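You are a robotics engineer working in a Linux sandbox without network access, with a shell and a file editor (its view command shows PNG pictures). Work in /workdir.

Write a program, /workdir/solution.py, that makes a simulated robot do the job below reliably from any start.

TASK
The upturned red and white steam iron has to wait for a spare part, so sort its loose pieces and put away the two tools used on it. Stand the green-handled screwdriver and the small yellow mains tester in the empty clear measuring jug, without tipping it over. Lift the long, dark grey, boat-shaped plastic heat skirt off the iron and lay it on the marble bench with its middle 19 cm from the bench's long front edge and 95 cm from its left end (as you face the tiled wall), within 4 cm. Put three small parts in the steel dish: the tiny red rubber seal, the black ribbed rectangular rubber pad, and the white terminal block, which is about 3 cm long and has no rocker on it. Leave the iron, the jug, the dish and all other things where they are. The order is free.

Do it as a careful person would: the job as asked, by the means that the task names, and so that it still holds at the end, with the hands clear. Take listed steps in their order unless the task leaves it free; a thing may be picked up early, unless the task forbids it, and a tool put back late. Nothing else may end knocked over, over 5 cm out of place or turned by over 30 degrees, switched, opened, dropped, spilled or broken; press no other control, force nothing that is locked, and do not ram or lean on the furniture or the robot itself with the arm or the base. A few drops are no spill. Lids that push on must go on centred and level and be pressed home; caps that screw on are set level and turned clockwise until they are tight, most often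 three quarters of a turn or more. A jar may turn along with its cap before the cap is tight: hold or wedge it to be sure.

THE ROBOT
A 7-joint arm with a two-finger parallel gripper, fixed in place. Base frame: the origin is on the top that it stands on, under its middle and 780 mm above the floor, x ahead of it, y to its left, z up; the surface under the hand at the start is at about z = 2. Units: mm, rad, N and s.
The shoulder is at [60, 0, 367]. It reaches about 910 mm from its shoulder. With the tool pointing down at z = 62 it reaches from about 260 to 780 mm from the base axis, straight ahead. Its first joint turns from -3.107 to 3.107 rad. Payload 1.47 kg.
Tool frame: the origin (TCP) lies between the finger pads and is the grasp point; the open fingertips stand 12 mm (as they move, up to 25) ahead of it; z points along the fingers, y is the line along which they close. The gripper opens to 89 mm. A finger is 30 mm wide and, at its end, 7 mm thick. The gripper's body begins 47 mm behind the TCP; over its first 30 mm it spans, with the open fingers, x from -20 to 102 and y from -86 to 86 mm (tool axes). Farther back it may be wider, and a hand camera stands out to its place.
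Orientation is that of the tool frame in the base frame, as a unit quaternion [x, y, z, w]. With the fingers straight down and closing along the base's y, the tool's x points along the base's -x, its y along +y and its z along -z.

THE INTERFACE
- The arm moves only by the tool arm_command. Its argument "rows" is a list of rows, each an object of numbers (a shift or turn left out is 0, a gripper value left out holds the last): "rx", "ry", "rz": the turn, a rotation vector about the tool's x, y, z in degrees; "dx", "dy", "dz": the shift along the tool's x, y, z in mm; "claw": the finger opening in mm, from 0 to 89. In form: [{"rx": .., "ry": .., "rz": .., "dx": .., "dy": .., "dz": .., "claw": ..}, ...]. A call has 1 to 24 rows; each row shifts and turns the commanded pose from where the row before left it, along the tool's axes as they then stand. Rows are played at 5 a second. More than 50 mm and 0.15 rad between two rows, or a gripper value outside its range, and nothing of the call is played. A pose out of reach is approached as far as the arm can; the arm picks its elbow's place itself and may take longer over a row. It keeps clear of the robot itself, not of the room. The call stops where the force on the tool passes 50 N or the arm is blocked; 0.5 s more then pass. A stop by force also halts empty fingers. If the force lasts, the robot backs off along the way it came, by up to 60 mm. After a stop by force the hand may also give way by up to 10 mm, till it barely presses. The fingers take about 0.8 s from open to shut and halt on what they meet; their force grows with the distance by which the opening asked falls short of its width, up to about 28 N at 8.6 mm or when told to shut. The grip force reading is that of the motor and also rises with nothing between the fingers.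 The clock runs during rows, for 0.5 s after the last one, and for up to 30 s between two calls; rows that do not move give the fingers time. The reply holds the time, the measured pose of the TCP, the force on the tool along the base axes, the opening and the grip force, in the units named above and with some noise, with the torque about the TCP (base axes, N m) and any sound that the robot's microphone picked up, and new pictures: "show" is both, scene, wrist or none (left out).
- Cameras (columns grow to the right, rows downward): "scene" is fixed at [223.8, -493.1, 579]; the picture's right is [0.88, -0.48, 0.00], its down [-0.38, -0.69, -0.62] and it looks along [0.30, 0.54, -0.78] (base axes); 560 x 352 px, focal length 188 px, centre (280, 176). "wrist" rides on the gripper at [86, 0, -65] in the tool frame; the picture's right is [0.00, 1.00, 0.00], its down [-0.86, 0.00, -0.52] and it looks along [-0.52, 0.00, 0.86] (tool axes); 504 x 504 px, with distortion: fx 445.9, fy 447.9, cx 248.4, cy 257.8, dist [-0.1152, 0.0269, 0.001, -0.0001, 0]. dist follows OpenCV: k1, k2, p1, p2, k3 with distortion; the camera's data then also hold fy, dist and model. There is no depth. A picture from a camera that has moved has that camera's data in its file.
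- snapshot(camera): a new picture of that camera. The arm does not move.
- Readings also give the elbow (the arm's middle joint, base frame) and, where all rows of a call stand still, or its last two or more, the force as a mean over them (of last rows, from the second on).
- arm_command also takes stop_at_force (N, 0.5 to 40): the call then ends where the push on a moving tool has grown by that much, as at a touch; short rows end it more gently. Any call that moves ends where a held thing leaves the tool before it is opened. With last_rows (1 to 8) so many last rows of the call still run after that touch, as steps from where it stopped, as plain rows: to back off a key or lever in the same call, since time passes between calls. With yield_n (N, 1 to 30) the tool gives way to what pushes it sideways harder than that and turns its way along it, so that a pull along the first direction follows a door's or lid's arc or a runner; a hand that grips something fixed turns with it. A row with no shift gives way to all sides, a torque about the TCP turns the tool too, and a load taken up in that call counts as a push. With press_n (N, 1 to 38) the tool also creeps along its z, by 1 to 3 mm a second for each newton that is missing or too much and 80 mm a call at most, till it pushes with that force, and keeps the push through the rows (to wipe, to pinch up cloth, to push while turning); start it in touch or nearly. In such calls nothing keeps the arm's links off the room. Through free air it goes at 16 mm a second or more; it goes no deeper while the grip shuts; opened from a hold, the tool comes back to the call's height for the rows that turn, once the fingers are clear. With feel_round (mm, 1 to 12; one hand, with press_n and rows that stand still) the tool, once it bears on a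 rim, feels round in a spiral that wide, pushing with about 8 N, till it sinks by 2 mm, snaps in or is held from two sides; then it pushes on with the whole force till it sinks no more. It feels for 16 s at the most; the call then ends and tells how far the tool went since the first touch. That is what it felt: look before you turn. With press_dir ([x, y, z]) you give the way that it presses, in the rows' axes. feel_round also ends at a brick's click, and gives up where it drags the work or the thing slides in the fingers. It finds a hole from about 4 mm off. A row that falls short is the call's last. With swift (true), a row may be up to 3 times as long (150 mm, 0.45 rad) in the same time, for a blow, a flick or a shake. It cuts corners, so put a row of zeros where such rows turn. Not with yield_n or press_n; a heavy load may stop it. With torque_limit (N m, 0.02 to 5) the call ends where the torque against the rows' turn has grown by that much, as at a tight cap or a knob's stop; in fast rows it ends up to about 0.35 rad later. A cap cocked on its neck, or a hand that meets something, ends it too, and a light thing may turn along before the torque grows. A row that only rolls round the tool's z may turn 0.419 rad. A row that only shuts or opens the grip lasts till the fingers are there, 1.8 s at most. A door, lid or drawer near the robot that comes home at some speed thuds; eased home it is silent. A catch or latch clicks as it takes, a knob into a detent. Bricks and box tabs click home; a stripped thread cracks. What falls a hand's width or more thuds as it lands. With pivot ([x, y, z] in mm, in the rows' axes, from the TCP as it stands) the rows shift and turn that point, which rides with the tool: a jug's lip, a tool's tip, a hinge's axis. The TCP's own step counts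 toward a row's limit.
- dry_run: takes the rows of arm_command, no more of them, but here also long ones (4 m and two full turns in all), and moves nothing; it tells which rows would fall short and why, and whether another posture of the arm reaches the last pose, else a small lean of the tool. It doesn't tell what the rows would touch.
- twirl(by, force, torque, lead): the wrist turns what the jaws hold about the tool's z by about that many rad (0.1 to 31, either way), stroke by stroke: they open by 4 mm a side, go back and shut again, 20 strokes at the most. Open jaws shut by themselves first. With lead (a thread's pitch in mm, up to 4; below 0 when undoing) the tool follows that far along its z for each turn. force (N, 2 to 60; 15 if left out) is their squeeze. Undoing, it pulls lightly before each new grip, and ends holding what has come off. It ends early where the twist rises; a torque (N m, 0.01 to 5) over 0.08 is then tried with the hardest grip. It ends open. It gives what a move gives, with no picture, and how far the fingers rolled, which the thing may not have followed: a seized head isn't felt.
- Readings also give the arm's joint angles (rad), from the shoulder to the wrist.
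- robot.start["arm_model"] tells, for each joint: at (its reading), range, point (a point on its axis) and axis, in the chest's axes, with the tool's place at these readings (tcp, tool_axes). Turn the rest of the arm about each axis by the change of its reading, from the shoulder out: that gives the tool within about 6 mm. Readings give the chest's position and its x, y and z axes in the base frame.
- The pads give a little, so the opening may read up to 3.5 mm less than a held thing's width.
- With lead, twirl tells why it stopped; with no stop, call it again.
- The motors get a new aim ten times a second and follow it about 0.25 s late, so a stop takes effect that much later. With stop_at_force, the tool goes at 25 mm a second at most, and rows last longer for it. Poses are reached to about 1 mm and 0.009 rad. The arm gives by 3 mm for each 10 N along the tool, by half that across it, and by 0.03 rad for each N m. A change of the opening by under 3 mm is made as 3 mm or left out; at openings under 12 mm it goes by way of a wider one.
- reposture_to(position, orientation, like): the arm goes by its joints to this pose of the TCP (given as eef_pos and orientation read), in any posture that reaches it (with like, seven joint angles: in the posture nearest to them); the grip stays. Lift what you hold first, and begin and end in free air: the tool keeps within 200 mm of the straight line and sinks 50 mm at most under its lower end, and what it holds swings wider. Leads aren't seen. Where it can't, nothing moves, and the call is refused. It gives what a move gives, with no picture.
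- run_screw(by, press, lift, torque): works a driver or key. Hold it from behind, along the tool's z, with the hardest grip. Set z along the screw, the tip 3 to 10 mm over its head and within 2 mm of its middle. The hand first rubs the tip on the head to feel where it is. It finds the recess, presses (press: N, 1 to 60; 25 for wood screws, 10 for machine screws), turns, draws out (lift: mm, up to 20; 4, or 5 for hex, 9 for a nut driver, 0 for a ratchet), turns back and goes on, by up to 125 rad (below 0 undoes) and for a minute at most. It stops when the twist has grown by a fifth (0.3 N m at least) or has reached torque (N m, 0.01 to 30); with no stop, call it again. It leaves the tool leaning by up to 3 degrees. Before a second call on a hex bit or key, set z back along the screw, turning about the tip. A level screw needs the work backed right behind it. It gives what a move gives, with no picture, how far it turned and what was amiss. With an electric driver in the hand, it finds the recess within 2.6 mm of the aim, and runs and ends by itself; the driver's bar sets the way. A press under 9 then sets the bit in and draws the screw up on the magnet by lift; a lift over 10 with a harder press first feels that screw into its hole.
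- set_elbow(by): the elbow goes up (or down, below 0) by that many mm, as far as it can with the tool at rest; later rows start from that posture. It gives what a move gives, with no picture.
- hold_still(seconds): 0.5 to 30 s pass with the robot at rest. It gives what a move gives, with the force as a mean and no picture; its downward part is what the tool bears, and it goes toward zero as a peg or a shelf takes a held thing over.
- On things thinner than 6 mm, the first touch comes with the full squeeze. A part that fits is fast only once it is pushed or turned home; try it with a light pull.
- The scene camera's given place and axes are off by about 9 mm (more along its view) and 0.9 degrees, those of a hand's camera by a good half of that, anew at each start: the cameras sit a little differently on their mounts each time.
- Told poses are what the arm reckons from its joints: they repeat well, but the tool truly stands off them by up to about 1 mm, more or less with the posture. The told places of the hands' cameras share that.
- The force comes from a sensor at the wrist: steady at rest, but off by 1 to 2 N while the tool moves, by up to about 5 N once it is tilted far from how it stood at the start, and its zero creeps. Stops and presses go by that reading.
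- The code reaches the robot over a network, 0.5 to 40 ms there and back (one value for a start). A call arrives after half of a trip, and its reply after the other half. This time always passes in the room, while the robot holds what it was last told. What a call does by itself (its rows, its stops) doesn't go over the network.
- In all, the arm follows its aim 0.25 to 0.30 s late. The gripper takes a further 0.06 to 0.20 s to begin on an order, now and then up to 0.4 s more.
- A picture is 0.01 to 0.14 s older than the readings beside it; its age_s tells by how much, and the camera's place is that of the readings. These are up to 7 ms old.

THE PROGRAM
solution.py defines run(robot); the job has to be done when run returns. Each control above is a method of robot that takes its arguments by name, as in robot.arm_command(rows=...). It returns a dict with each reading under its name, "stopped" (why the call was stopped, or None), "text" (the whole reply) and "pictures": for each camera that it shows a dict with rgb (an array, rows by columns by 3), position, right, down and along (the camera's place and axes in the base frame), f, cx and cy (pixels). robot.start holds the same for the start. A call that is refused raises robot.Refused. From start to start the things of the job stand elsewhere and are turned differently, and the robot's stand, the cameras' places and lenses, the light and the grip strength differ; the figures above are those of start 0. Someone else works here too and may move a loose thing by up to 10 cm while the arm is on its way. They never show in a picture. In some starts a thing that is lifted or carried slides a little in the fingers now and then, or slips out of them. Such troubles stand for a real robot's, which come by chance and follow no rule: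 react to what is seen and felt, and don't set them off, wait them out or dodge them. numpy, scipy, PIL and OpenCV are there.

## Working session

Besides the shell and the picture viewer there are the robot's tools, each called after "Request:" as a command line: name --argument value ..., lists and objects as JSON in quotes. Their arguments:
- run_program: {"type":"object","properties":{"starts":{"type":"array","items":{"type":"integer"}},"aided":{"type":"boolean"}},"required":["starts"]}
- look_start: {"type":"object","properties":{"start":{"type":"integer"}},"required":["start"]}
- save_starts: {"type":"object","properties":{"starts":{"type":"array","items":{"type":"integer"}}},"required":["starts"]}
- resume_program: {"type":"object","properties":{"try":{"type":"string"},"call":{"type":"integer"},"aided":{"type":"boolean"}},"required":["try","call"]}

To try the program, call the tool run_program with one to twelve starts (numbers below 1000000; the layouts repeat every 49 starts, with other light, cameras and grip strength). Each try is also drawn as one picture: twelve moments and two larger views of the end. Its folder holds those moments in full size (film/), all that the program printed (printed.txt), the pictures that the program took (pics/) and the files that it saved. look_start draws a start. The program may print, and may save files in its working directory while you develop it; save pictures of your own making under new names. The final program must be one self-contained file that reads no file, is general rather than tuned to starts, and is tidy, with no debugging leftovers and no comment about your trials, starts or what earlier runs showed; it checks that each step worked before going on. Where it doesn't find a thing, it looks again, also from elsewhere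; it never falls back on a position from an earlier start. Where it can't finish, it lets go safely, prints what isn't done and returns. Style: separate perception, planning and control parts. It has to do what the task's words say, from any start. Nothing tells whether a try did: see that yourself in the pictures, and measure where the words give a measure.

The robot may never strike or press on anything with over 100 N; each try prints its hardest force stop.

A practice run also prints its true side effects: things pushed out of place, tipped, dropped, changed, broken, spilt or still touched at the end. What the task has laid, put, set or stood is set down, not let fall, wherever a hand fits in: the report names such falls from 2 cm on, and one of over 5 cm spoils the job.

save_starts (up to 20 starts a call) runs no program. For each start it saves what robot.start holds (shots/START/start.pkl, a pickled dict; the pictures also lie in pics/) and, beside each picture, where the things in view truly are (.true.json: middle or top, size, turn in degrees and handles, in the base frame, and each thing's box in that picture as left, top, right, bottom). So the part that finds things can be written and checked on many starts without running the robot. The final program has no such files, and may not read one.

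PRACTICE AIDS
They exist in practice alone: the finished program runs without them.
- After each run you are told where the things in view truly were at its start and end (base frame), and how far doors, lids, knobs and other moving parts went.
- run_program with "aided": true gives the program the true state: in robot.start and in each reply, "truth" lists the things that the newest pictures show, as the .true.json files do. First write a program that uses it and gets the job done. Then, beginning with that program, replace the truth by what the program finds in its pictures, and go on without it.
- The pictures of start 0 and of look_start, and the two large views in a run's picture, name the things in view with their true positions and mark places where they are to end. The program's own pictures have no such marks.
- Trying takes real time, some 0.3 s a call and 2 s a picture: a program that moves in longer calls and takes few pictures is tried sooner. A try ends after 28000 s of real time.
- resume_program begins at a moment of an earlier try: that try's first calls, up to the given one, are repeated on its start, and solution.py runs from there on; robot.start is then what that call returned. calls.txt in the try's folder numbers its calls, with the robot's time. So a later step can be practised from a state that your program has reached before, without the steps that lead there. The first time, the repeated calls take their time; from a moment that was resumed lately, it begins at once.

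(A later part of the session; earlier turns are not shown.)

```bash
cd /workdir/dev; cat parts/30_things.py
```

```text
# ======================================================================================
# Perception: things known by their colour and silhouette
# ======================================================================================

@dataclass
class Sighting:
    """Where a thing seems to lie; a misfit below 1 is a fair match."""
    pose: Pose
    misfit: float
    size: tuple = None


def colour_strength(view, colour):
    """An image that is high where the colour is, and the levels at which to cut it."""
    red, green, blue = np.moveaxis(view.smooth, 2, 0)
    if colour == "red":
        return (red - np.maximum(green, blue)) / (red + 25), (0.16, 0.25, 0.34)
    if colour == "yellow":
        return (np.minimum(red, 1.2 * green) - blue) / (np.maximum(red, green) + 25), (0.26, 0.38, 0.5)
    if colour == "green":
        return (green - np.maximum(red, 0.9 * blue)) / (green + 25), (0.1, 0.17, 0.26)
    if colour == "white":
        return np.minimum(np.minimum(red, green), 1.5 * blue), (58, 75, 100, 130, 165, 200)
    return -view.light, (-135, -110, -85, -62)


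def warmth_over_mat(view):
    """How much warmer in hue each pixel is than the bluest of the view's dark parts."""
    red, _, blue = np.moveaxis(cv2.GaussianBlur(view.smooth, (0, 0), 1.0), 2, 0)
    hue, dark = (red + 4) / (blue + 4), (view.light < 74) & view.clear
    return hue - (np.percentile(hue[dark], 30) if dark.any() else 0.0)


def warmth_over_surroundings(view):
    """How much warmer in hue each pixel is than what lies round it."""
    red, _, blue = np.moveaxis(view.smooth, 2, 0)
    hue = (red + 4) / (blue + 4)
    return hue - cv2.medianBlur(np.clip(170 * hue, 0, 255).astype(np.uint8), 81) / 170


def blobs(view, colour, least=10):
    """The patches of a colour, as (pixels of the outline, area, whether the whole patch is in view)."""
    strength, levels = colour_strength(view, colour)
    masks = [((strength > level) & view.clear).astype(np.uint8) for level in levels]
    if colour in ("yellow", "green"):
        masks = [cv2.morphologyEx(mask, cv2.MORPH_CLOSE, np.ones((5, 5), np.uint8)) for mask in masks]
    if colour == "black":       # from the navy mat only its hue tells it apart
        warmth, brush = warmth_over_mat(view), cv2.getStructuringElement(cv2.MORPH_ELLIPSE, (7, 7))
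        masks += [cv2.morphologyEx(mask * (warmth > level), cv2.MORPH_OPEN, brush)
                  for mask in masks[1:] for level in (0.11, 0.15, 0.19)]
    if colour == "white":       # and so it is with white on marble or steel
        warmth, brush = warmth_over_surroundings(view), np.ones((3, 3), np.uint8)
        masks += [cv2.morphologyEx(masks[1] * (warmth > level), cv2.MORPH_OPEN, brush) for level in (0.035, 0.06, 0.1)]
    for mask in masks:
        contours, tree = cv2.findContours(mask, cv2.RETR_CCOMP, cv2.CHAIN_APPROX_NONE)
        for contour, (_, _, _, parent) in zip(contours, tree[0] if contours else []):
            area = cv2.contourArea(contour)
            if parent < 0 and area >= least:
                yield contour[:, 0].astype(float), area, bool(view.contains(contour[:, 0]).all())


COMPASS = np.array([heading(a)[:2] for a in np.arange(0, 360, 10) * DEG])


def fit_silhouette(view, outline, corners, ground):
    """Lay a convex shape on the ground so that it casts the outline; gives a Sighting."""
    middle = (corners.max(0) + corners.min(0)) / 2
    level, eye = ground + middle[2], view.pose.p
    seen = view.on_plane(outline, level)
    centre = (seen.max(0) + seen.min(0)) / 2
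    reach = ((seen - centre)[:, :2] @ COMPASS.T).max(0)

    def fit(yaws):
        turned = Rotation.from_rotvec(yaws[:, None] * UP).as_matrix() @ (corners - middle).T
        points = turned.transpose(0, 2, 1) + centre
        cast = eye + (points - eye) * (eye[2] - level) / (eye[2] - points[..., 2:])
        miss = reach - ((cast - centre)[..., :2] @ COMPASS.T).max(1)
        shift, swell = 2 * miss @ COMPASS / len(COMPASS), miss.mean(1)
        rest = (miss - shift @ COMPASS.T).std(1)
        best = rest.argmin()
        return yaws[best], shift[best], swell[best], rest[best]

    yaw = fit(np.arange(0, 360, 5) * DEG)[0]
    yaw, shift, swell, rest = fit(yaw + np.arange(-4, 4.1, 0.5) * DEG)
    grain, span = view.grain(centre), np.ptp(corners[:, 0])
    misfit = np.hypot(rest / (0.5 + 0.35 * grain + 0.012 * span), swell / (1.2 + 1.3 * grain + 0.02 * span))
    pose = upright([*(centre[:2] + shift), ground], yaw)
    return Sighting(pose.shifted(-pose.R @ at_height(middle, 0)), float(misfit))


def sight_by_silhouette(view, colour, shapes, ground):
    """All patches of the colour that one of the shapes (corner points by size) explains."""
    found = []
    span = max(np.ptp(corners[:, 0]) for corners in shapes.values())
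    for outline, area, whole in blobs(view, colour):
        if not whole:
            continue
        hull = cv2.convexHull(outline.astype(np.float32))[:, 0]
        seen = view.on_plane(hull, ground)
        across = spatial.distance.pdist(seen).max()
        if not 0.6 * span < across < 1.5 * span + 12 or area < 0.55 * cv2.contourArea(hull):
            continue
        if view.grain(seen[0]) < 2.2:
            found += [replace(fit_silhouette(view, hull, shape, ground), size=size) for size, shape in shapes.items()]
    return found


def best_per_place(sightings, apart):
    out = []
    for sighting in sorted(sightings, key=lambda s: s.misfit):
        if all(flat_distance(sighting.pose.p, other.pose.p) > apart for other in out):
            out.append(sighting)
    return out


def sight_parts(view, part, ground, size=None):
    """Where the view may show a small part lying at the ground's height, best first; `size` says on which side."""
    sizes = (size,) if size else (part.size,) + part.toppled
    found = sight_by_silhouette(view, part.colour, {size: part.corners(size) for size in sizes}, ground)
    found = [replace(s, misfit=s.misfit + 0.25 * (s.size != sizes[0])) for s in found]
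    return best_per_place([s for s in found if s.misfit < 1], part.size[1])


def shaft_contrast(view, tool, pose):
    """How well a thin shaft stands out where the pose puts it."""
    along = np.linspace(tool.coloured + 6, tool.length - 6, 20)
    lines = np.array([[(x, y, 0) for x in along] for y in np.arange(-13, 13.1, 1.0)])
    points = pose(lines)
    shown = view.shows(points).all(0)
    if shown.sum() < 3:
        return 0.0
    profile = np.sqrt(view.sample(view.light, points))[:, shown]
    sides = (profile[:4].mean(0) + profile[-4:].mean(0)) / 2
    return float(np.median(np.abs(profile[7:-7] - sides).max(0) - np.abs(profile[:4].mean(0) - sides)))


def tip_ahead(views, tool, pose):
    """Of the two ways round that a long tool's handle may lie, the one where its shaft shows."""
    if tool.length < 2 * tool.coloured:
        return pose
    return max(pose, pose * upright((tool.coloured, 0, 0), np.pi),
               key=lambda p: sum(shaft_contrast(view, tool, p) for view in views))


def sight_tools(view, tool, ground):
    """Where the view may show a tool lying on the ground, best first."""
    found = [replace(s, pose=tip_ahead([view], tool, s.pose.shifted(tool.radius * UP)))
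             for s in sight_by_silhouette(view, tool.colour, {None: tool.skin() + tool.radius * UP}, ground)]
    return best_per_place([s for s in found if s.misfit < 1], tool.length)


def fit_tool_in_space(views, outlines, tool, middle):
    """Place a tool round the middle so that it casts the outlines in the views; gives a Sighting."""
    skin, reaches = tool.skin(), [(outline @ COMPASS.T).max(0) for outline in outlines]

    def pose(x):
        along = np.cos(x[4]) * heading(x[3]) + np.sin(x[4]) * UP
        return Pose(middle + x[:3] - along * tool.coloured / 2, frame_from(UP - along[2] * along, along))

    def miss(x):
        points = pose(x)(skin)
        return np.concatenate([((view.project(points) @ COMPASS.T).max(0) - reach) * view.grain(middle)
                               for view, reach in zip(views, reaches)])

    seeds = [np.array([0, 0, 0, yaw, rise]) * DEG for yaw in range(0, 360, 20) for rise in range(-60, 61, 30)]
    fit = min((optimize.least_squares(miss, seed, x_scale=[1, 1, 1, DEG, DEG], max_nfev=20)
               for seed in sorted(seeds, key=lambda x: np.abs(miss(x)).sum())[:4]), key=lambda fit: fit.cost)
    return Sighting(tip_ahead(views, tool, pose(fit.x)), float(np.sqrt(np.mean(fit.fun ** 2))) / 2)


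def sight_tool_in_space(views, tool):
    """Where two views may show a tool at any height and slant, best first."""
    patches = [[(outline, area, view.rays([outline.mean(0)])[0]) for outline, area, whole
                in blobs(view, tool.colour, least=250) if whole] for view in views]
    found = []
    for pair in itertools.product(*patches):
        outlines, areas, rays = zip(*pair)
        middle, miss = meeting_point([view.pose.p for view in views], rays)
        shares = np.multiply(areas, [view.grain(middle) ** 2 for view in views]) / (2 * tool.radius * tool.coloured)
        if miss < 6 and -5 < middle[2] < 200 and 0.2 < min(shares) and max(shares) < 1.3:
            found.append(fit_tool_in_space(views, outlines, tool, middle))
    return best_per_place([s for s in found if s.misfit < 1], tool.length)


def colour_cover(view, tool):
    """A function that tells how well the tool at a pose covers the view's pixels of its colour, and no others."""
    strength, levels = colour_strength(view, tool.colour)
    votes, skin = np.where(strength > levels[1], 1, -1), tool.skin(8)
    return lambda pose: votes[view.covered_by([view.project(pose(skin))])].sum()


def slide_in_hand(view, tool, pose):
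    """How far along its own length a tool between the fingers lies from the pose."""
    cover, shifts = colour_cover(view, tool), itertools.product(range(-80, 81, 4), (-2, 0, 2), (-3, 0, 3))
    return max(shifts, key=lambda shift: cover(pose * upright(shift, 0)))[0]


def swung_in_hand(view, tool, hand, held):
    """The new pose of a held tool in the hand, if the view plainly shows that it has swung between the pads."""
    cover = colour_cover(view, tool)

    def best(swings, shifts):
        poses = [Pose(PAD_MIDDLE, turn([0, swing * DEG, 0])) * held.shifted(-PAD_MIDDLE) * upright(shift, 0)
                 for swing in swings for shift in shifts]
        return max(((cover(hand * pose), pose) for pose in poses), key=lambda fit: fit[0])

    unmoved, _ = best((-4, 0, 4), list(itertools.product((0,), (-2, 0, 2), (-3, 0, 3))))
    votes, pose = best(range(-100, 101, 4), [(slide, 0, 0) for slide in range(-20, 21, 5)])
    return pose if votes > 1000 and unmoved < 0.7 * votes else None


# ======================================================================================
# Perception: things known by their edges
# ======================================================================================

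def edge_field(light, blur):
    """Edge strength and direction as doubled-angle vectors, so that either polarity counts alike."""
    root = cv2.GaussianBlur(np.sqrt(light + 8), (0, 0), blur)
    gy, gx = np.gradient(root)
    usual = 1.6 * cv2.GaussianBlur(gx * gx + gy * gy, (0, 0), 3 * blur + 1) + (0.07 / blur) ** 2
    field_ = np.dstack([gx * gx - gy * gy, 2 * gx * gy]) / usual[..., None]
    return cv2.GaussianBlur(field_, (0, 0), 0.5 + 0.6 * blur)


def doubled_normals(tangents):
    x, y = np.moveaxis(unit(tangents[..., :2] + 1e-9), -1, 0)
    return np.stack([y * y - x * x, -2 * x * y], -1)


class Outline:
    """The edges of a thing in its own frame, as short pieces that are matched to the pictures' edges."""

    def __init__(self, curves, yaws=(0,), spacing=5.0):
        points, tangents = [], []
        for curve in curves:
            run = np.r_[0, np.cumsum(np.linalg.norm(np.diff(curve, axis=0), axis=1))]
            marks = np.linspace(0, run[-1], max(3, int(run[-1] / spacing)) + 1)
            line = np.column_stack([np.interp(marks, run, column) for column in np.transpose(curve)])
            points.append((line[1:] + line[:-1]) / 2)
            tangents.append(unit(np.diff(line, axis=0)))
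        self.points, self.tangents = np.vstack(points), np.vstack(tangents)
        self.yaws = np.array(yaws) * DEG
        self.radius = float(np.linalg.norm(self.points[:, :2], axis=1).max())
        levels = np.round(self.points[:, 2] / 40)
        self.layers = [np.flatnonzero(levels == level) for level in np.unique(levels)]

    def search(self, views, chart, ground, most=4):
        """The best few poses on the chart for the thing standing at the ground's height, with their scores."""
        half = int(self.radius / chart.step) + 2
        fields = [self._from_above(views, chart, ground + self.points[layer, 2].mean()) for layer in self.layers]
        best, best_yaw = np.full(chart.shape, -1.0), np.zeros(chart.shape)
        for yaw in self.yaws:
            own = chart.frame.R.T @ turn(UP * yaw)
            cells = np.round((self.points @ own.T)[:, :2] / chart.step).astype(int) + half
            normals = doubled_normals(self.tangents @ own.T) / len(cells)
            score = np.zeros(chart.shape, np.float32)
            for (layer, edges), axis in itertools.product(zip(self.layers, fields), (0, 1)):
                kernel = np.zeros((2 * half + 1,) * 2, np.float32)
                np.add.at(kernel, (cells[layer, 1], cells[layer, 0]), normals[layer, axis])
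                score += cv2.filter2D(edges[axis], -1, kernel, borderType=cv2.BORDER_CONSTANT)
            best_yaw[score > best] = yaw
            best = np.maximum(best, score)
        rows, cols = np.nonzero(best == ndimage.maximum_filter(best, half // 2 + 1))
        peaks = sorted(zip(rows, cols), key=lambda cell: -best[cell])[:most]
        return [(float(best[cell]), upright(chart.ground[cell] + ground * UP, best_yaw[cell])) for cell in peaks]

    @staticmethod
    def _from_above(views, chart, z):
        total, count = np.zeros((2,) + chart.shape, np.float32), np.zeros(chart.shape, np.float32)
        for view in views:
            pixels = view.project(chart.at(z))
            shown = ndimage.binary_erosion(view.contains(pixels), iterations=2, border_value=1)
            if shown.any():
                blur = 0.4 * chart.step / view.grain(chart.at(z)[shown].mean(0))
                above = read_at(cv2.GaussianBlur(view.light, (0, 0), blur), pixels)
                total += np.moveaxis(edge_field(above, 0.9), 2, 0) * shown
                count += shown
        return total / np.maximum(count, 1)

    def score(self, pose, views, blur=1.0, need=0.75):
        """The mean edge strength along the outline; what is out of view counts as none below the needed share."""
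        points, ahead = pose(self.points), pose(self.points + self.tangents)
        total = shown = 0.0
        for view in views:
            if blur not in view.edge_fields:
                view.edge_fields[blur] = edge_field(view.light, blur)
            pixels = view.project(points)
            inside = view.contains(pixels)
            strength = (read_at(view.edge_fields[blur], pixels) * doubled_normals(view.project(ahead) - pixels)).sum(1)
            total, shown = total + strength[inside].sum(), shown + inside.sum()
        return float(total / max(shown, need * len(points)))

    def refine(self, pose, views, free="xy", need=0.75):
        """The nearby pose that fits best, and its score. Free are shifts "xyz", tilts "ab" and the turn "c"."""
        steps = np.array([1.0, 1.0, 2.0] + [1.5 / self.radius] * 3) * [axis in free for axis in "xyzabc"]
        index = np.flatnonzero(steps)

        def moved(x):
            change = np.zeros(6)
            change[index] = x * steps[index]
            return Pose(pose.p + change[:3], turn(change[3:]) @ pose.R)

        x, scale = np.zeros(len(index)), np.mean([view.grain(pose.p) for view in views])
        for blur in (3.0, 1.0):
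            simplex = x + np.vstack([np.zeros(len(x)), 1.2 * blur * scale * np.eye(len(x))])
            x = optimize.minimize(lambda x: -self.score(moved(x), views, blur, need), x, method="Nelder-Mead",
                                  options={"initial_simplex": simplex, "xatol": 0.15, "fatol": 2e-3}).x
        return self.score(moved(x), views, 1.0, need), moved(x)


def arc(x, y, z, radius, first=0, last=360):
    return np.array([radius * heading(a) + (x, y, z) for a in np.linspace(first, last, 48) * DEG])


def top_edges(part, size):
    """The outline of the top of the pad or the block as it lies on that side, with its grooves or screws."""
    length, width, height = size
    corners = [(a * length / 2, b * width / 2, height) for a, b in ((1, 1), (-1, 1), (-1, -1), (1, -1), (1, 1))]
    if part is PAD:
        grooves = [[(x, 1 - width / 2, height), (x, width / 2 - 1, height)] for x in (-24, -8, 8, 24)]
        return Outline([corners] + grooves, range(0, 180, 5), 2.5)
    return Outline([corners] + [arc(x, 0, height, 2.1) for x in (-6, 6) if size == part.size], range(0, 180, 8), 1.2)


DISH_EDGES = Outline([arc(0, 0, DISH_HEIGHT, DISH_RIM), arc(0, 0, DISH_FLOOR_HEIGHT, DISH_FLOOR)])
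JUG_BODY_EDGES = Outline([arc(0, 0, JUG_HEIGHT, JUG_RIM), arc(0, 0, 3, JUG_FLOOR)])
JUG_EDGES = Outline([arc(0, 0, JUG_HEIGHT, JUG_RIM, -135, 135), arc(0, 0, 3, JUG_FLOOR),
                     [JUG_RIM * heading(135 * DEG) + JUG_HEIGHT * UP, (-JUG_SPOUT + 3, 9, JUG_HEIGHT),
                      (-JUG_SPOUT, 0, JUG_HEIGHT), (-JUG_SPOUT + 3, -9, JUG_HEIGHT),
                      JUG_RIM * heading(-135 * DEG) + JUG_HEIGHT * UP]]
                    + [[(JUG_RIM + 2, y, 134), (JUG_HANDLE - 8, y, 132)] for y in (-10, 10)])
SKIRT_EDGES = Outline([np.vstack([SKIRT_OUTLINE, SKIRT_OUTLINE[:1]])] + [arc(*r) for r in SKIRT_RINGS],
                      range(0, 360, 4))
TOP_EDGES = {size: top_edges(part, size) for part in (PAD, BLOCK) for size in (part.size,) + part.toppled}
```

```bash
cd /workdir/dev; cat parts/35_scene.py; cat showlog.py; cat trace.py
```

```text
# ======================================================================================
# Perception: the scene as a whole
# ======================================================================================

EDGES = {DISH: (DISH_EDGES, 0.45), JUG: (JUG_BODY_EDGES, 0.3), SKIRT: (SKIRT_EDGES, 0.38)}
MARKS = {PAD: range(-32, 33, 8), BLOCK: (-10.5, -6, 0, 6, 10.5)}    # places along a part, in turn plain and marked
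SKIRT_HEIGHTS = (150.0, 1.0, 120.0, 180.0, 80.0, 40.0)


def is_dark(view, points):
    shown = view.shows(points)
    return shown.any() and np.percentile(view.sample(view.light, points)[shown], 35) < 125


def colour_share(view, colour, points):
    """The share of the visible points that have the colour."""
    strength, levels = colour_strength(view, colour)
    shown = view.shows(points)
    return float(np.mean(view.sample(strength, points)[shown] > levels[0])) if shown.sum() > 3 else 0.0


def shows_marks(view, part, sighting):
    """Whether the top of a part as sighted is evenly of its colour, but for its darker grooves or screws."""
    places, (_, width, height) = MARKS[part], sighting.size
    window = np.linspace(-0.35, 0.35, 11) * (places[1] - places[0])
    across = np.linspace(-1, 1, 9) * (width / 3 - 2 if part is PAD else 0.8)
    points = sighting.pose([[[(x + dx, y, height) for y in across] for dx in window] for x in places])
    light = view.sample(view.light, points.reshape(-1, 3)).reshape(points.shape[:3]).mean(2)
    plain = np.median(light[::2], 1)
    marks = np.sort(light[1::2].min(1) / np.minimum(plain[1:], plain[:-1]))
    return bool(colour_share(view, part.colour, points[::2].reshape(-1, 3)) > 0.9 and plain.min() > 0.55 * plain.max()
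                and marks[:3].max() < 0.9)


def shows_warm_white(view, sighting):
    """Whether the top of a part as sighted is of a warmer hue than the marble or steel round it."""
    top = sighting.pose(ring(0.3 * sighting.size[1], sighting.size[2], 2))
    return bool(np.median(view.sample(warmth_over_surroundings(view), top)) > 0.035)


def patch_middle(view, colour, space):
    """The middle of all pixels of the colour within the outline that the points cast, or None."""
    strength, levels = colour_strength(view, colour)
    inside = view.covered_by([view.project(space)]) & view.clear
    rows, cols = np.nonzero(ndimage.binary_opening((strength > levels[0]) & inside))
    return (cols.mean(), rows.mean()) if len(rows) > 80 else None


class Scene:
    """Where the things of the job were last seen, and how to find them in new views."""

    def __init__(self):
        self.bench = None
        self.places = {}        # sightings from close up
        self.leads = {}         # rough sightings from wide views, likeliest first
        self.lost_at = {}
        self.misses = []        # (thing, place) where the fingers got no hold of it
        self.stowed = {}        # sightings in the dish or the jug, as from its middle
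        self.iron = np.empty((0, 3))
        self.bumps = []         # where the hand met something unforeseen on its way
        self.snags = []         # where the fingertips did, on their way down
        self.blind_spots = []   # where the hovering camera failed to show the thing under it

    def note(self, thing, sighting):
        self.places[thing] = sighting
        for record in (self.leads, self.lost_at, self.stowed):
            record.pop(thing, None)
        if thing is SKIRT and sighting.pose.p[2] > 100 and not len(self.iron):
            foot = 30 - sighting.pose.p[2]
            body, heel = box((-140, 135), (-80, 75), (foot, -9)), box((-172, -140), (-85, 40), (foot, 6))
            self.iron = sighting.pose(box_points([body, heel], 14))

    def stow(self, thing, sighting):
        self.lose(thing, sighting.pose(thing.middle))
        self.stowed[thing] = replace(sighting, pose=sighting.pose.shifted(-self.places[vessel_for(thing)].pose.p))

    def lose(self, thing, near):
        self.places.pop(thing, None)
        self.lost_at[thing] = near

    def misses_at(self, thing, point):
        return sum(other is thing and flat_distance(place, point) < 6 for other, place in self.misses)

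    def best_guesses(self):
        return {**{thing: leads[0] for thing, leads in self.leads.items() if leads}, **self.places}

    def _distance_to(self, thing, point):
        guess = self.best_guesses().get(thing)
        return flat_distance(guess.pose.p, point) if guess else np.inf

    # ---- rough leads from wide views

    def gather_leads(self, thing, views):
        if isinstance(thing, Body):
            chart = Chart(self.bench.edge, (-150, 0), (1000, WORK_DEPTH), 3.0)
            self.leads[thing] = [Sighting(pose, 1 - score) for score, pose in self._search(thing, views, chart)[:3]
                                 if score > EDGES[thing][1]]
            return
        found = [s for view in views for s in self._silhouettes(thing, view)]

        def support(sighting):
            centre = sighting.pose(thing.middle)
            agreeing = sum(1.2 - s.misfit for s in found if flat_distance(s.pose(thing.middle), centre) < 25)
            return agreeing / np.sqrt(1 + sum(view.shows(centre) for view in views))

        self.leads[thing] = sorted(best_per_place(found, 25), key=support, reverse=True)[:3]

    def _silhouettes(self, thing, view, size=None):
        found = sight_tools(view, thing, MAT_TOP / 2) if thing in TOOLS else sight_parts(view, thing, MAT_TOP / 2, size)
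        out = []
        for sighting in found:
            centre = sighting.pose(thing.middle)
            if thing in TOOLS or self._lies_free(view, thing, centre):
                eye, rise = view.pose.p, self.bench.ground(centre) - MAT_TOP / 2
                out.append(replace(sighting, pose=sighting.pose.shifted((eye - centre) * rise / (eye - centre)[2])))
        return out

    def _lies_free(self, view, part, centre):
        """Whether a small thing seen there is on the mat or the marble, and not on something else."""
        if any(self._distance_to(vessel, centre) < 0.75 * vessel.radius for vessel in (DISH, JUG)):
            return False
        around = ring(0.6 * part.size[0] + 7, 0, 3) + at_height(centre, MAT_TOP)
        return self.bench.on_marble(centre) or view.sample(mat_coloured(view), around).mean() > 0.4

    def _search(self, thing, views, chart):
        outline, least = EDGES[thing]
        found = []
        for z in SKIRT_HEIGHTS if thing is SKIRT else (MAT_TOP,):
            for score, pose in outline.search(views, chart, z):
                if thing is JUG and self._distance_to(DISH, pose.p) < 110:
                    continue
                if thing is not SKIRT or any(is_dark(view, pose(ring(40, 3))) for view in views):
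                    found.append((score, pose))
            if any(score > 1.25 * least for score, _ in found):
                break
        return sorted(found, key=lambda hit: -hit[0])

    # ---- exact places from close views

    def sight(self, thing, views, near):
        """The thing as close views taken round the point `near` show it, or None."""
        if isinstance(thing, Body):
            return self._sight_body(thing, views, near)
        found = [s for view in views for s in self._silhouettes(thing, view)
                 if (s.misfit < 0.8 and (thing is not PAD or self.bench.on_marble(s.pose.p)))
                 or (thing is PAD and shows_marks(view, PAD, s))]
        if thing in MARKS and not found:
            found = [replace(s, pose=Pose(at_height(s.pose.p, self.bench.ground(s.pose.p)), s.pose.R))
                     for s in self._by_edges(thing, views, Chart.around(near, 150, thing.size[1] / 25), MAT_TOP / 2)
                     if self._lies_free(views[0], thing, s.pose.p)]
        if thing in TOOLS and len(views) == 2:
            found = [s for s in sight_tool_in_space(views, thing)
                     if is_raised(thing, s.pose) and not self._is_footed_in_jug(thing, s.pose)] or found
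        return min((s for s in found if self.misses_at(thing, s.pose.p) < 3), key=lambda s: s.misfit, default=None)

    def _is_footed_in_jug(self, tool, pose):
        foot = min(pose([(0, 0, 0), (tool.length, 0, 0)]), key=lambda end: end[2])
        return self._distance_to(JUG, foot) < JUG_RIM

    def _sight_body(self, body, views, near):
        outline, least = EDGES[body]
        hits = self._search(body, views, Chart.around(near, 150 + outline.radius, 2.5))
        score, pose = max((outline.refine(pose, views, "xyzabc" if body is SKIRT else "xy") for _, pose in hits[:2]),
                          key=lambda hit: hit[0], default=(0, None))
        if body is SKIRT and hits and score < 0.72:       # it may lie aslant on something
            level = upright(at_height(pose.p, max(pose.p[2], 0)), bearing(pose.R[:, 0]))
            seeds = [pose] + [Pose(level.p + rise * UP, turn(heading(azimuth * DEG) * slant * DEG) @ level.R)
                              for azimuth in range(0, 360, 60) for slant, rise in ((18, 5), (18, 40), (36, 40))]
            score, pose = max((outline.refine(seed, views, "xyzabc") for seed in seeds), key=lambda hit: hit[0])
        if score < least:
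            return None
        if body is JUG and len(views) == 1 and self._distance_to(JUG, pose.p) < 7:     # one view may miss the spout
            pose = Pose(pose.p, self.best_guesses()[JUG].pose.R)
        elif body is JUG:
            pose = max((upright(pose.p, a * DEG) for a in range(0, 360, 6)), key=lambda p: JUG_EDGES.score(p, views))
            pose = JUG_EDGES.refine(pose, views, "xyc")[1]
        return Sighting(pose, 1 - score)

    @staticmethod
    def _by_edges(part, views, chart, ground):
        """Sightings of the pad or the block by the edges and marks of its top, for where its colour does not show."""
        found = []
        for size in (part.size,) + part.toppled * (part is PAD):
            for score, pose in TOP_EDGES[size].search(views, chart, ground, most=20):
                if score > 0.25:
                    score, pose = TOP_EDGES[size].refine(pose, views, "xyc")
                    found.append(Sighting(pose, 1 - score, size))
        return [s for s in found if s.misfit < 0.62 and any(shows_marks(view, part, s) for view in views)]

    @staticmethod
    def _tracked(old, view, outline, free, least):
        """The sighting moved a little to fit the view's edges, or None."""
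        score, pose = outline.refine(old.pose, [view], free, need=0.25)
        return replace(old, pose=pose) if score > least and flat_distance(pose.p, old.pose.p) < 10 else None

    def follow_up(self, thing, view):
        """The thing as a view from the hovering hand shows it, if it is still about where it was."""
        old = self.places[thing]
        if isinstance(thing, Body):
            outline, least = EDGES[thing]
            return self._tracked(old, view, JUG_EDGES if thing is JUG else outline, "xyc" if thing is SKIRT else "xy",
                                 0.7 * least)
        for sighting in [] if is_raised(thing, old.pose) else self._silhouettes(thing, view, old.size):
            if flat_distance(sighting.pose(thing.middle), old.pose(thing.middle)) < 14:
                return sighting
        tracked = self._tracked(old, view, TOP_EDGES[old.size], "xyc", 0.4) if thing in MARKS else None
        if thing in PARTS and not tracked and self._is_behind_dish(old.pose(thing.middle), view.pose.p):
            return old
        if tracked or thing is PAD:
            return tracked
        top = (np.linspace(0.1, 0.9, 20)[:, None] * [thing.coloured, 0, 0] if thing in TOOLS
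               else ring(0.3 * old.size[1], old.size[2], 2))
        return old if colour_share(view, thing.colour, old.pose(top)) > 0.8 else None

    def _is_behind_dish(self, spot, eye):
        """Whether the dish's wall stands between the eye and a low spot."""
        at_rim = spot + (eye - spot) * (DISH_HEIGHT - spot[2]) / (eye - spot)[2]
        return self._distance_to(DISH, at_rim) < DISH_RIM + 5

    def shows_well(self, thing, view):
        return view.shows(self.places[thing].pose(EDGES[thing][0].points)).mean() > 0.45

    # ---- checks of the result

    def part_in_dish(self, part, view):
        """Whether the view shows the part in the dish; notes how it lies there."""
        dish = self.places[DISH].pose.p
        floor = dish + DISH_FLOOR_HEIGHT * UP

        def inside(sightings):
            return [s for s in sightings if flat_distance(s.pose.p, dish) < DISH_RIM - 0.4 * part.size[1]]

        found = inside(s for z in (0, 12) for s in sight_parts(view, part, floor[2] + z))
        if part is BLOCK:       # the bright floor has white patches too
            found = [s for s in found if s.misfit < 0.5 or shows_warm_white(view, s)]
        if part in MARKS and not found:
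            found = inside(self._by_edges(part, [view], Chart.around(floor, DISH_RIM + 10, 0.8), floor[2]))
        last = self.stowed.get(part)
        last = replace(last, pose=last.pose.shifted(dish)) if last else self.places.get(part)
        if part in MARKS and last and inside([last]) and not found:
            score, pose = TOP_EDGES[last.size].refine(last.pose, [view], "xyc")
            found = [replace(last, pose=pose)] * (score > 0.55)
        if part is SEAL and not found:      # it may be half hidden, and nothing else in the dish is red
            spots = [view.on_plane(outline, floor[2]).mean(0) for outline, area, _ in blobs(view, part.colour)
                     if 35 < area * view.grain(floor) ** 2 < 250]
            found = inside(Sighting(upright(spot, 0), 1.0, part.size) for spot in spots)
        if found:
            self.stow(part, min(found, key=lambda s: s.misfit))
        return bool(found)

    def tool_in_jug(self, tool, views):
        """Whether two views show the tool standing in the jug, tip down; notes how it stands."""
        jug = self.places[JUG].pose.p
        space = jug + np.vstack([ring(JUG_FLOOR, 0), ring(JUG_RIM, JUG_HEIGHT), ring(0.5 * tool.length, tool.length)])
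        pixels = [patch_middle(view, tool.colour, space) for view in views]
        if len(views) < 2 or any(pixel is None for pixel in pixels):
            return False
        handle, miss = meeting_point([v.pose.p for v in views], [v.rays([p])[0] for v, p in zip(views, pixels)])
        from_tip = tool.length - 0.45 * tool.coloured
        cosine = min((handle[2] - jug[2]) / from_tip, 0.97)
        if miss > 15 or cosine < 0.5 or flat_distance(handle, jug) > JUG_RIM * max(1.0, from_tip / 130):
            return False
        up = cosine * UP + np.sqrt(1 - cosine ** 2) * unit(at_height(handle - jug, 0))
        self.stow(tool, Sighting(tool.standing(handle - from_tip * up, up, UP), 1.0))
        return True

    def skirt_error(self):
        """How far the skirt's middle lies from the asked place on the bench."""
        middle = self.bench.corner.inverse()(self.places[SKIRT].pose.p)
        return float(np.linalg.norm(middle - (SKIRT_FROM_LEFT, SKIRT_FROM_FRONT, 0)))

    # ---- what the hand has to keep clear of

    def contents(self, vessel):
        """Points on the things that are known to be in the dish or the jug."""
        at = self.places[vessel].pose.p
        return np.vstack([np.empty((0, 3))] + [s.pose(box_points(thing.boxes(s.size), 5)) + at
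                                               for thing, s in self.stowed.items() if vessel_for(thing) is vessel])

    def clouds(self, without=None, shrink=0.0):
        """Points on everything known but one thing; the clutter, whose shape is partly a guess, may be shrunk."""
        if self.bench is None:
            return [np.vstack([ring(radius, 220, 30) for radius in range(220, 1000, 30)])]
        guesses = self.best_guesses()
        shapes = {thing: dish_points(s.pose) if thing is DISH else jug_points(s.pose) if thing is JUG
                  else s.pose(box_points(thing.boxes(s.size), 5)) for thing, s in guesses.items()}
        clutter = self.bench.clutter(shrink)
        for thing, points in shapes.items():
            if thing in (DISH, JUG):
                clutter = clutter[np.hypot(*(clutter - guesses[thing].pose.p).T[:2]) > thing.radius + 30]
            elif points[:, 2].min() < 100:
                apart = spatial.cKDTree(points[:, :2]).query(clutter[:, :2])[0]
                under = (clutter[:, 2] < points[:, 2].min() - 4) & (thing is SKIRT)
                halo = 5 if thing in PARTS else 9 if thing in TOOLS else 22
                clutter = clutter[under | (apart > (45 if is_raised(thing, guesses[thing].pose) else halo))]
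        others = [points for thing, points in shapes.items() if thing is not without]
        if JUG in self.places:
            jutting = self.contents(JUG)
            others.append(jutting[jutting[:, 2] > JUG_HEIGHT])
        return [clutter, self.bench.limits, self.iron] + others + ([] if shrink else self.bumps)


import sys,glob,pickle,cv2,numpy as np
sys.path.insert(0,'/workdir/dev')
from util import *
ims=[]
sc=float(sys.argv[1])
for a in sys.argv[2:]:
    run,idx=a.split(':');L=log(run)['log']
    for i in map(int,idx.split(',')):
        ims.append(label(cv2.resize(cv2.imdecode(L[i]['pic']['rgb'],1),None,fx=sc,fy=sc,interpolation=cv2.INTER_AREA),run[-4:]+' %d'%i))
save('log.png',grid(ims,min(len(ims),int(1620/(504*sc)))))


# ---------------------------------------------------------------- development trace
import pickle, time, traceback, sys
_LOG=[];_CTX=[];_T={};_R=[None]
_NAMES={SEAL:'red steam seal',BLOCK:'terminal block',PAD:'black ribbed rubber pad',DISH:'steel parts dish',SKIRT:'iron heat skirt',JUG:'measuring jug',TESTER:'yellow mains tester',SCREWDRIVER:'green screwdriver'}
def _f(v): return '('+' '.join('%.0f'%x for x in v)+')'
import builtins
_OUT=open('trace.txt','w')
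def _say(*a): builtins.print('%5.0f'%_R[0].reading['t'],*a,file=_OUT,flush=True)
_SB=[]
def print(*a):
    if sys.exc_info()[0] and not issubclass(sys.exc_info()[0],Setback): _say(traceback.format_exc())
    _say('>>',*a);_SB.append('%.0f %s'%(_R[0].reading['t'],' '.join(map(str,a))[:90]))
    if _R[0].reading['t']>1100: raise KeyboardInterrupt('too long')
def _picture(self,camera='wrist'):
    r=self.robot.snapshot(camera=camera);p=r['pictures'][camera]
    for t in r.get('truth') or []: _T[t['name']]=t
    q=dict(p);q['rgb']=cv2.imencode('.jpg',p['rgb'],[cv2.IMWRITE_JPEG_QUALITY,98,cv2.IMWRITE_JPEG_SAMPLING_FACTOR,cv2.IMWRITE_JPEG_SAMPLING_FACTOR_444])[1]
    _LOG.append(dict(pic=q,opening=self.opening,truth={t['name']:t for t in r.get('truth') or []},ctx=list(_CTX),t=self.reading['t'],q=self.q,hand=(self.pose.p,self.pose.R),mount=_J[0].lookout.mount.error.copy(),held=_J[0].mover.hold and _J[0].mover.hold.thing.name))
    return p
Arm.picture=_picture
def _err(thing,s):
    if s is None: return 'None'
    c=s.pose([thing.length/2,0,0]) if thing in TOOLS else s.pose([14,0,0]) if thing is JUG else s.pose.p
    t=_T.get(_NAMES[thing]);e=''
    if t: e=' ERR %s'%_f(c[:2]-t['centre'][:2])
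    return '%s %.0f° m%.2f%s%s'%(_f(c),bearing(s.pose.R[:,0])/DEG,s.misfit,'' if s.size in (None,getattr(thing,'size',None)) else ' '+str(s.size),e)
def _wrap(cls,name,show=None,ctx=False):
    f=getattr(cls,name)
    def g(self,*a,**k):
        if ctx: _CTX.append((name,)+tuple(x.name for x in a[:1] if hasattr(x,'name')))
        t=time.process_time()
        try: r=f(self,*a,**k)
        finally:
            if ctx: _CTX.pop()
        if show:
            m=show(self,r,*a,**k)
            if m: _say(m,'[%.0fs]'%(time.process_time()-t) if time.process_time()-t>4 else '')
        return r
    setattr(cls,name,g)
def _way(w): return 'p%s z%s x%s c%.1f q%s'%(_f(w.pose.p),_f(w.pose.R[:,2]*100),_f(w.pose.R[:,0]*100),w.cost,_f(w.q/DEG))
_wrap(Scene,'sight',lambda s,r,th,v,near:'sight %s #%d x%d: %s'%(th.colour if hasattr(th,'colour') else th.name,len(_LOG)-1,len(v),_err(th,r)))
_wrap(Scene,'follow_up',lambda s,r,th,v:'  follow #%d: %s'%(len(_LOG)-1,_err(th,r)))
_wrap(Scene,'gather_leads',lambda s,r,th,v:'leads %s: %s'%(th.name,' | '.join(_err(th,l) for l in s.leads[th])))
_wrap(Scene,'part_in_dish',lambda s,r,th,v:'  in dish #%d %s: %s'%(len(_LOG)-1,th.colour,r and '%s m%.2f'%(_f(s.stowed[th].pose.p),s.stowed[th].misfit)))
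_wrap(Scene,'tool_in_jug',lambda s,r,th,v:'  in jug #%d %s: %s %s'%(len(_LOG)-1,th.colour,r and 'tilt %.0f'%(np.arccos(-s.stowed[th].pose.R[2,0])/DEG),{k:_T[_NAMES[th]][k] for k in('centre','tilt')} if _NAMES[th] in _T else ''))
_wrap(Scene,'skirt_error',lambda s,r:'  skirt error %.0f'%r)
_wrap(Mover,'feel_down',lambda s,r,w,*a:'  down %s short %.1f'%(_way(w) if w.q is not None else '',r))
_wrap(Handler,'_grasps',lambda s,r,th,*a:'  grasps %d %s'%(len(r),a))
_wrap(Handler,'_slide_out',lambda s,r,th:'  slid %s'%r)
_wrap(Handler,'pick_up',lambda s,r,th:'  holds w %.1f'%s.arm.opening,True)
_wrap(Handler,'set_down',None,True)
_wrap(Lookout,'survey',lambda s,r:'survey done, mat %s edge %s %.1f mount %s'%(_f(s.scene.bench.mat_corner),_f(s.scene.bench.edge.p),bearing(s.scene.bench.edge.R[:,0])/DEG,s.mount.error.round(1)),True)
_wrap(Lookout,'measure_left_end',lambda s,r:'corner %s goal %s'%(_f(s.scene.bench.corner.p),_f(s.scene.bench.corner([950,190,0]))),True)
_wrap(Lookout,'inspect',None,True);_wrap(Lookout,'put_away',None,True)
_wrap(Lookout,'look',lambda s,r,w:None if r else '  !! no view')
_play=Arm._play
def _pl(self,poses,**k):
    import sys
    if sys._getframe(1).f_code.co_name=='swing': _say('  !! refused; glide from',_f(self.q/DEG),'to',_f(poses[-1].p))
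    return _play(self,poses,**k)
Arm._play=_pl
_wrap(Mover,'_follow',lambda s,r,route:None if r else '  !! off posture %s want %s'%(_f(s.arm.q/DEG),_f(route[-1]/DEG)))
_note=Arm._note
def _nt(self,r):
    st=_note(self,r)
    if st and 'as was asked' not in st: _say('  !! stop',st[:90],_f(self.pose.p),'f',self.reading['force'])
    return st
Arm._note=_nt
_J=[None]
def run(robot):
    j=_J[0]=Job(robot);_R[0]=j.mover.arm
    for t in robot.start.get('truth') or []: _T[t['name']]=t
    try: j.run()
    except BaseException: _say(traceback.format_exc());_SB.append(traceback.format_exc()[-300:])
    builtins.print(' | '.join(_SB[:6]+['...%d'%len(_SB)]+_SB[-2:] if len(_SB)>8 else _SB),'cpu %.0f'%time.process_time())
    _say('cpu %.0f'%time.process_time(),'mount',j.lookout.mount.error.round(1))
    pickle.dump(dict(log=_LOG,start={k:v for k,v in robot.start.items() if k!='pictures'}),open('log.pkl','wb'))
_sih=slide_in_hand
def slide_in_hand(v,tool,pose):
    r=_sih(v,tool,pose);t=_T.get(_NAMES[tool])
    _say('  slide #%d %s'%(len(_LOG)-1,tool.colour),r,'true',t and '%.0f'%((np.array(t['centre'])-pose([tool.length/2,0,0]))@pose.R[:,0]))
    return r
_sts=sight_tool_in_space
def sight_tool_in_space(views,tool):
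    r=_sts(views,tool);t=_T.get(_NAMES[tool])
    _say('  space',tool.colour,*['%s tilt %.0f m%.2f ends %s raised %s'%(_f(s.pose([tool.length/2,0,0])),np.arccos(s.pose.R[2,0])/DEG,s.misfit,_f(s.pose([(0,0,0),(tool.coloured,0,0)])[:,2]),is_raised(tool,s.pose)) for s in r],'true',t and (t['centre'],t['tilt']))
    return r
_swg=swung_in_hand
def swung_in_hand(v,tool,hand,held):
    r=_swg(v,tool,hand,held);t=_T.get(_NAMES[tool])
    if r: _say('  !! swung #%d'%(len(_LOG)-1),_f(held([tool.length/2,0,0])),'->',_f(r([tool.length/2,0,0])),'true',t and _f(hand.inverse()(np.array(t['centre']))))
    return r
```

```bash
cd /workdir/dev; rm -f ../view/*; python3 showlog.py 0.8 054_start1047:45,46,47,48,88,89; cat util.py; cat harness.py
```

```text
import pickle, json, numpy as np, cv2
def load(s):
    return pickle.load(open(f'/workdir/shots/{s}/start.pkl','rb'))
def truth(s):
    T={}
    for c in ('scene','wrist'):
        for t in json.load(open(f'/workdir/shots/{s}/pics/000_{c}.true.json'))['things']:
            T.setdefault(t['name'],dict(t))
            if 'box' in t: T[t['name']]['box_'+c]=t['box']
    return T
def save(name,rgb):
    cv2.imwrite('/workdir/view/'+name,np.ascontiguousarray(rgb[:,:,::-1]))
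def grid(ims,n):
    ims=list(ims)
    while len(ims)%n: ims.append(np.zeros_like(ims[0]))
    return np.vstack([np.hstack(ims[i:i+n]) for i in range(0,len(ims),n)])
def label(im,t):
    im=np.ascontiguousarray(im).copy(); cv2.putText(im,str(t),(5,20),0,0.7,(255,255,0),2); return im
def bench_frame(T):
    b=T['bench front strip']; a=np.radians(b['yaw']); R=np.array([[np.cos(a),-np.sin(a)],[np.sin(a),np.cos(a)]])
    return np.array(b['top'][:2]),R,b['yaw']
def log(run):
    import glob
    return pickle.load(open(glob.glob(f'/workdir/runs/{run}*/log.pkl')[0],'rb'))
def pic(r):
    return list(r['pictures'].values())[0]
def up(im,k):
    return cv2.resize(np.ascontiguousarray(im),None,fx=k,fy=k,interpolation=cv2.INTER_CUBIC)
def parts(pat='[01]*'):
    import glob
    g={}
    src=''.join(open(f).read() for f in sorted(glob.glob('/workdir/dev/parts/'+pat+'.py')))
    import types,sys
    m=types.ModuleType('sol');sys.modules['sol']=m
    open('/tmp/sol_src.py','w').write(src)
    exec(compile(src,'/tmp/sol_src.py','exec'),m.__dict__)
    return m
def ortho(S,v,pose,xr,yr,res,z=0,ticks=20):
    xs=np.arange(xr[0],xr[1],res);ys=np.arange(yr[1],yr[0],-res);X,Y=np.meshgrid(xs,ys)
    P=pose(np.stack([X,Y,np.full_like(X,z)],-1));im=v.sample(v.rgb,P).copy()
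    im=(255*(im/255.)**0.7).astype(np.uint8)
    if ticks:
      for x in range(int(np.ceil(xr[0]/ticks))*ticks,xr[1],ticks):
        for y in range(int(np.ceil(yr[0]/ticks))*ticks,yr[1],ticks):
            cv2.drawMarker(im,(int((x-xr[0])/res),int((yr[1]-y)/res)),(0,255,0) if x and y else (255,255,0),0,5)
    return im
def true_world(S,T):
    W={}
    def P(n,z,dyaw=0):
        t=T[n];return S.Pose(np.array([*t['centre'][:2],z],float),S.turn(S.UP*(t['yaw']+dyaw)*S.DEG))
    for n,k in (('red steam seal','seal'),('terminal block','block'),('black ribbed rubber pad','pad'),('steel parts dish','dish'),('iron heat skirt','skirt')):
        if n in T: W[k]=P(n,T[n]['foot_top_z'][0])
    j=P('measuring jug',2);W['jug']=S.Pose(j([-14,0,0]),j.R)
    t=P('yellow mains tester',8.7,-90);W['tester']=S.Pose(t([-65.5,0,0]),t.R)
    t=P('green screwdriver',16.5,-90);W['driver']=S.Pose(t([-115.5,0,0]),t.R)
    b=T['bench front strip'];b=S.Pose(np.array(b['top'],float),S.turn(S.UP*b['yaw']*S.DEG));W['bench']=S.Pose(b([-1050,-130,0]),b.R)
    return W
def views_of(S,L,idx,mount=True):
    out=[]
    for i in idx:
        e=L['log'][i];p=dict(e['pic']);p['rgb']=cv2.imdecode(p['rgb'],1)
        m=S.Mount();m.error=e['mount'] if mount is True else np.array(mount)
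        m.offset=S.Pose(m.error[:3]*m.SPREAD[:3],S.turn(m.error[3:]*m.SPREAD[3:]))
        out.append(S.View(p,m,e['opening']))
    return out
def survey_idx(L):
    out=[]
    for i,e in enumerate(L['log']):
        if ('survey',) not in e['ctx']: break
        out.append(i)
    return out
def survey_views(S,L):
    idx=survey_idx(L);return views_of(S,L,idx,L['log'][idx[-1]+1]['mount'])
from util import *
import types,time
np.set_printoptions(suppress=True,precision=0,linewidth=170)
STAND={'A':0,'B':1,'C':2,'D':16}
def stand_of(T):
    return {700:'A',323:'B',650:'C',450:'D'}[int(round(T['bench front strip']['top'][0]))]
LOGS={'A':'017_start35','B':'013_start1','C':'017_start2','D':'017_start16'}
_B={}
def world(S,n):
    """Job object with the true places of layout n and the clutter of its stand."""
    T=truth(n);k=stand_of(T);W={}
    for m in range(n%49,60,49): T={**truth(m),**T}
    T={**{a:b for a,b in truth(STAND[k]).items() if a in('green screwdriver','yellow mains tester','measuring jug','iron heat skirt')},**T}
    W=true_world(S,T)
    j=S.Job(types.SimpleNamespace(start=load(n)));sc=j.scene
    if k not in _B:
        L=pickle.load(open('/workdir/runs/'+LOGS[k]+'/log.pkl','rb'))
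        c=W['bench'];nrm=c.R[:,1];edge=S.Pose(nrm*(c.p@nrm),c.R)
        _B[k]=S.Bench(edge,260,survey_views(S,L));_B[k].corner=c
    sc.bench=_B[k]
    for key,th in dict(seal=S.SEAL,block=S.BLOCK,pad=S.PAD,dish=S.DISH,skirt=S.SKIRT,jug=S.JUG,tester=S.TESTER,driver=S.SCREWDRIVER).items():
        if key in W: sc.note(th,S.Sighting(W[key],0.3,getattr(th,'size',None)))
    return j,k
def way(S,w): return 'p%s z%s x%s c%.1f q%s'%(w.pose.p,w.pose.R[:,2]*100,w.pose.R[:,0]*100,w.cost,None if w.q is None else w.q/S.DEG)
```

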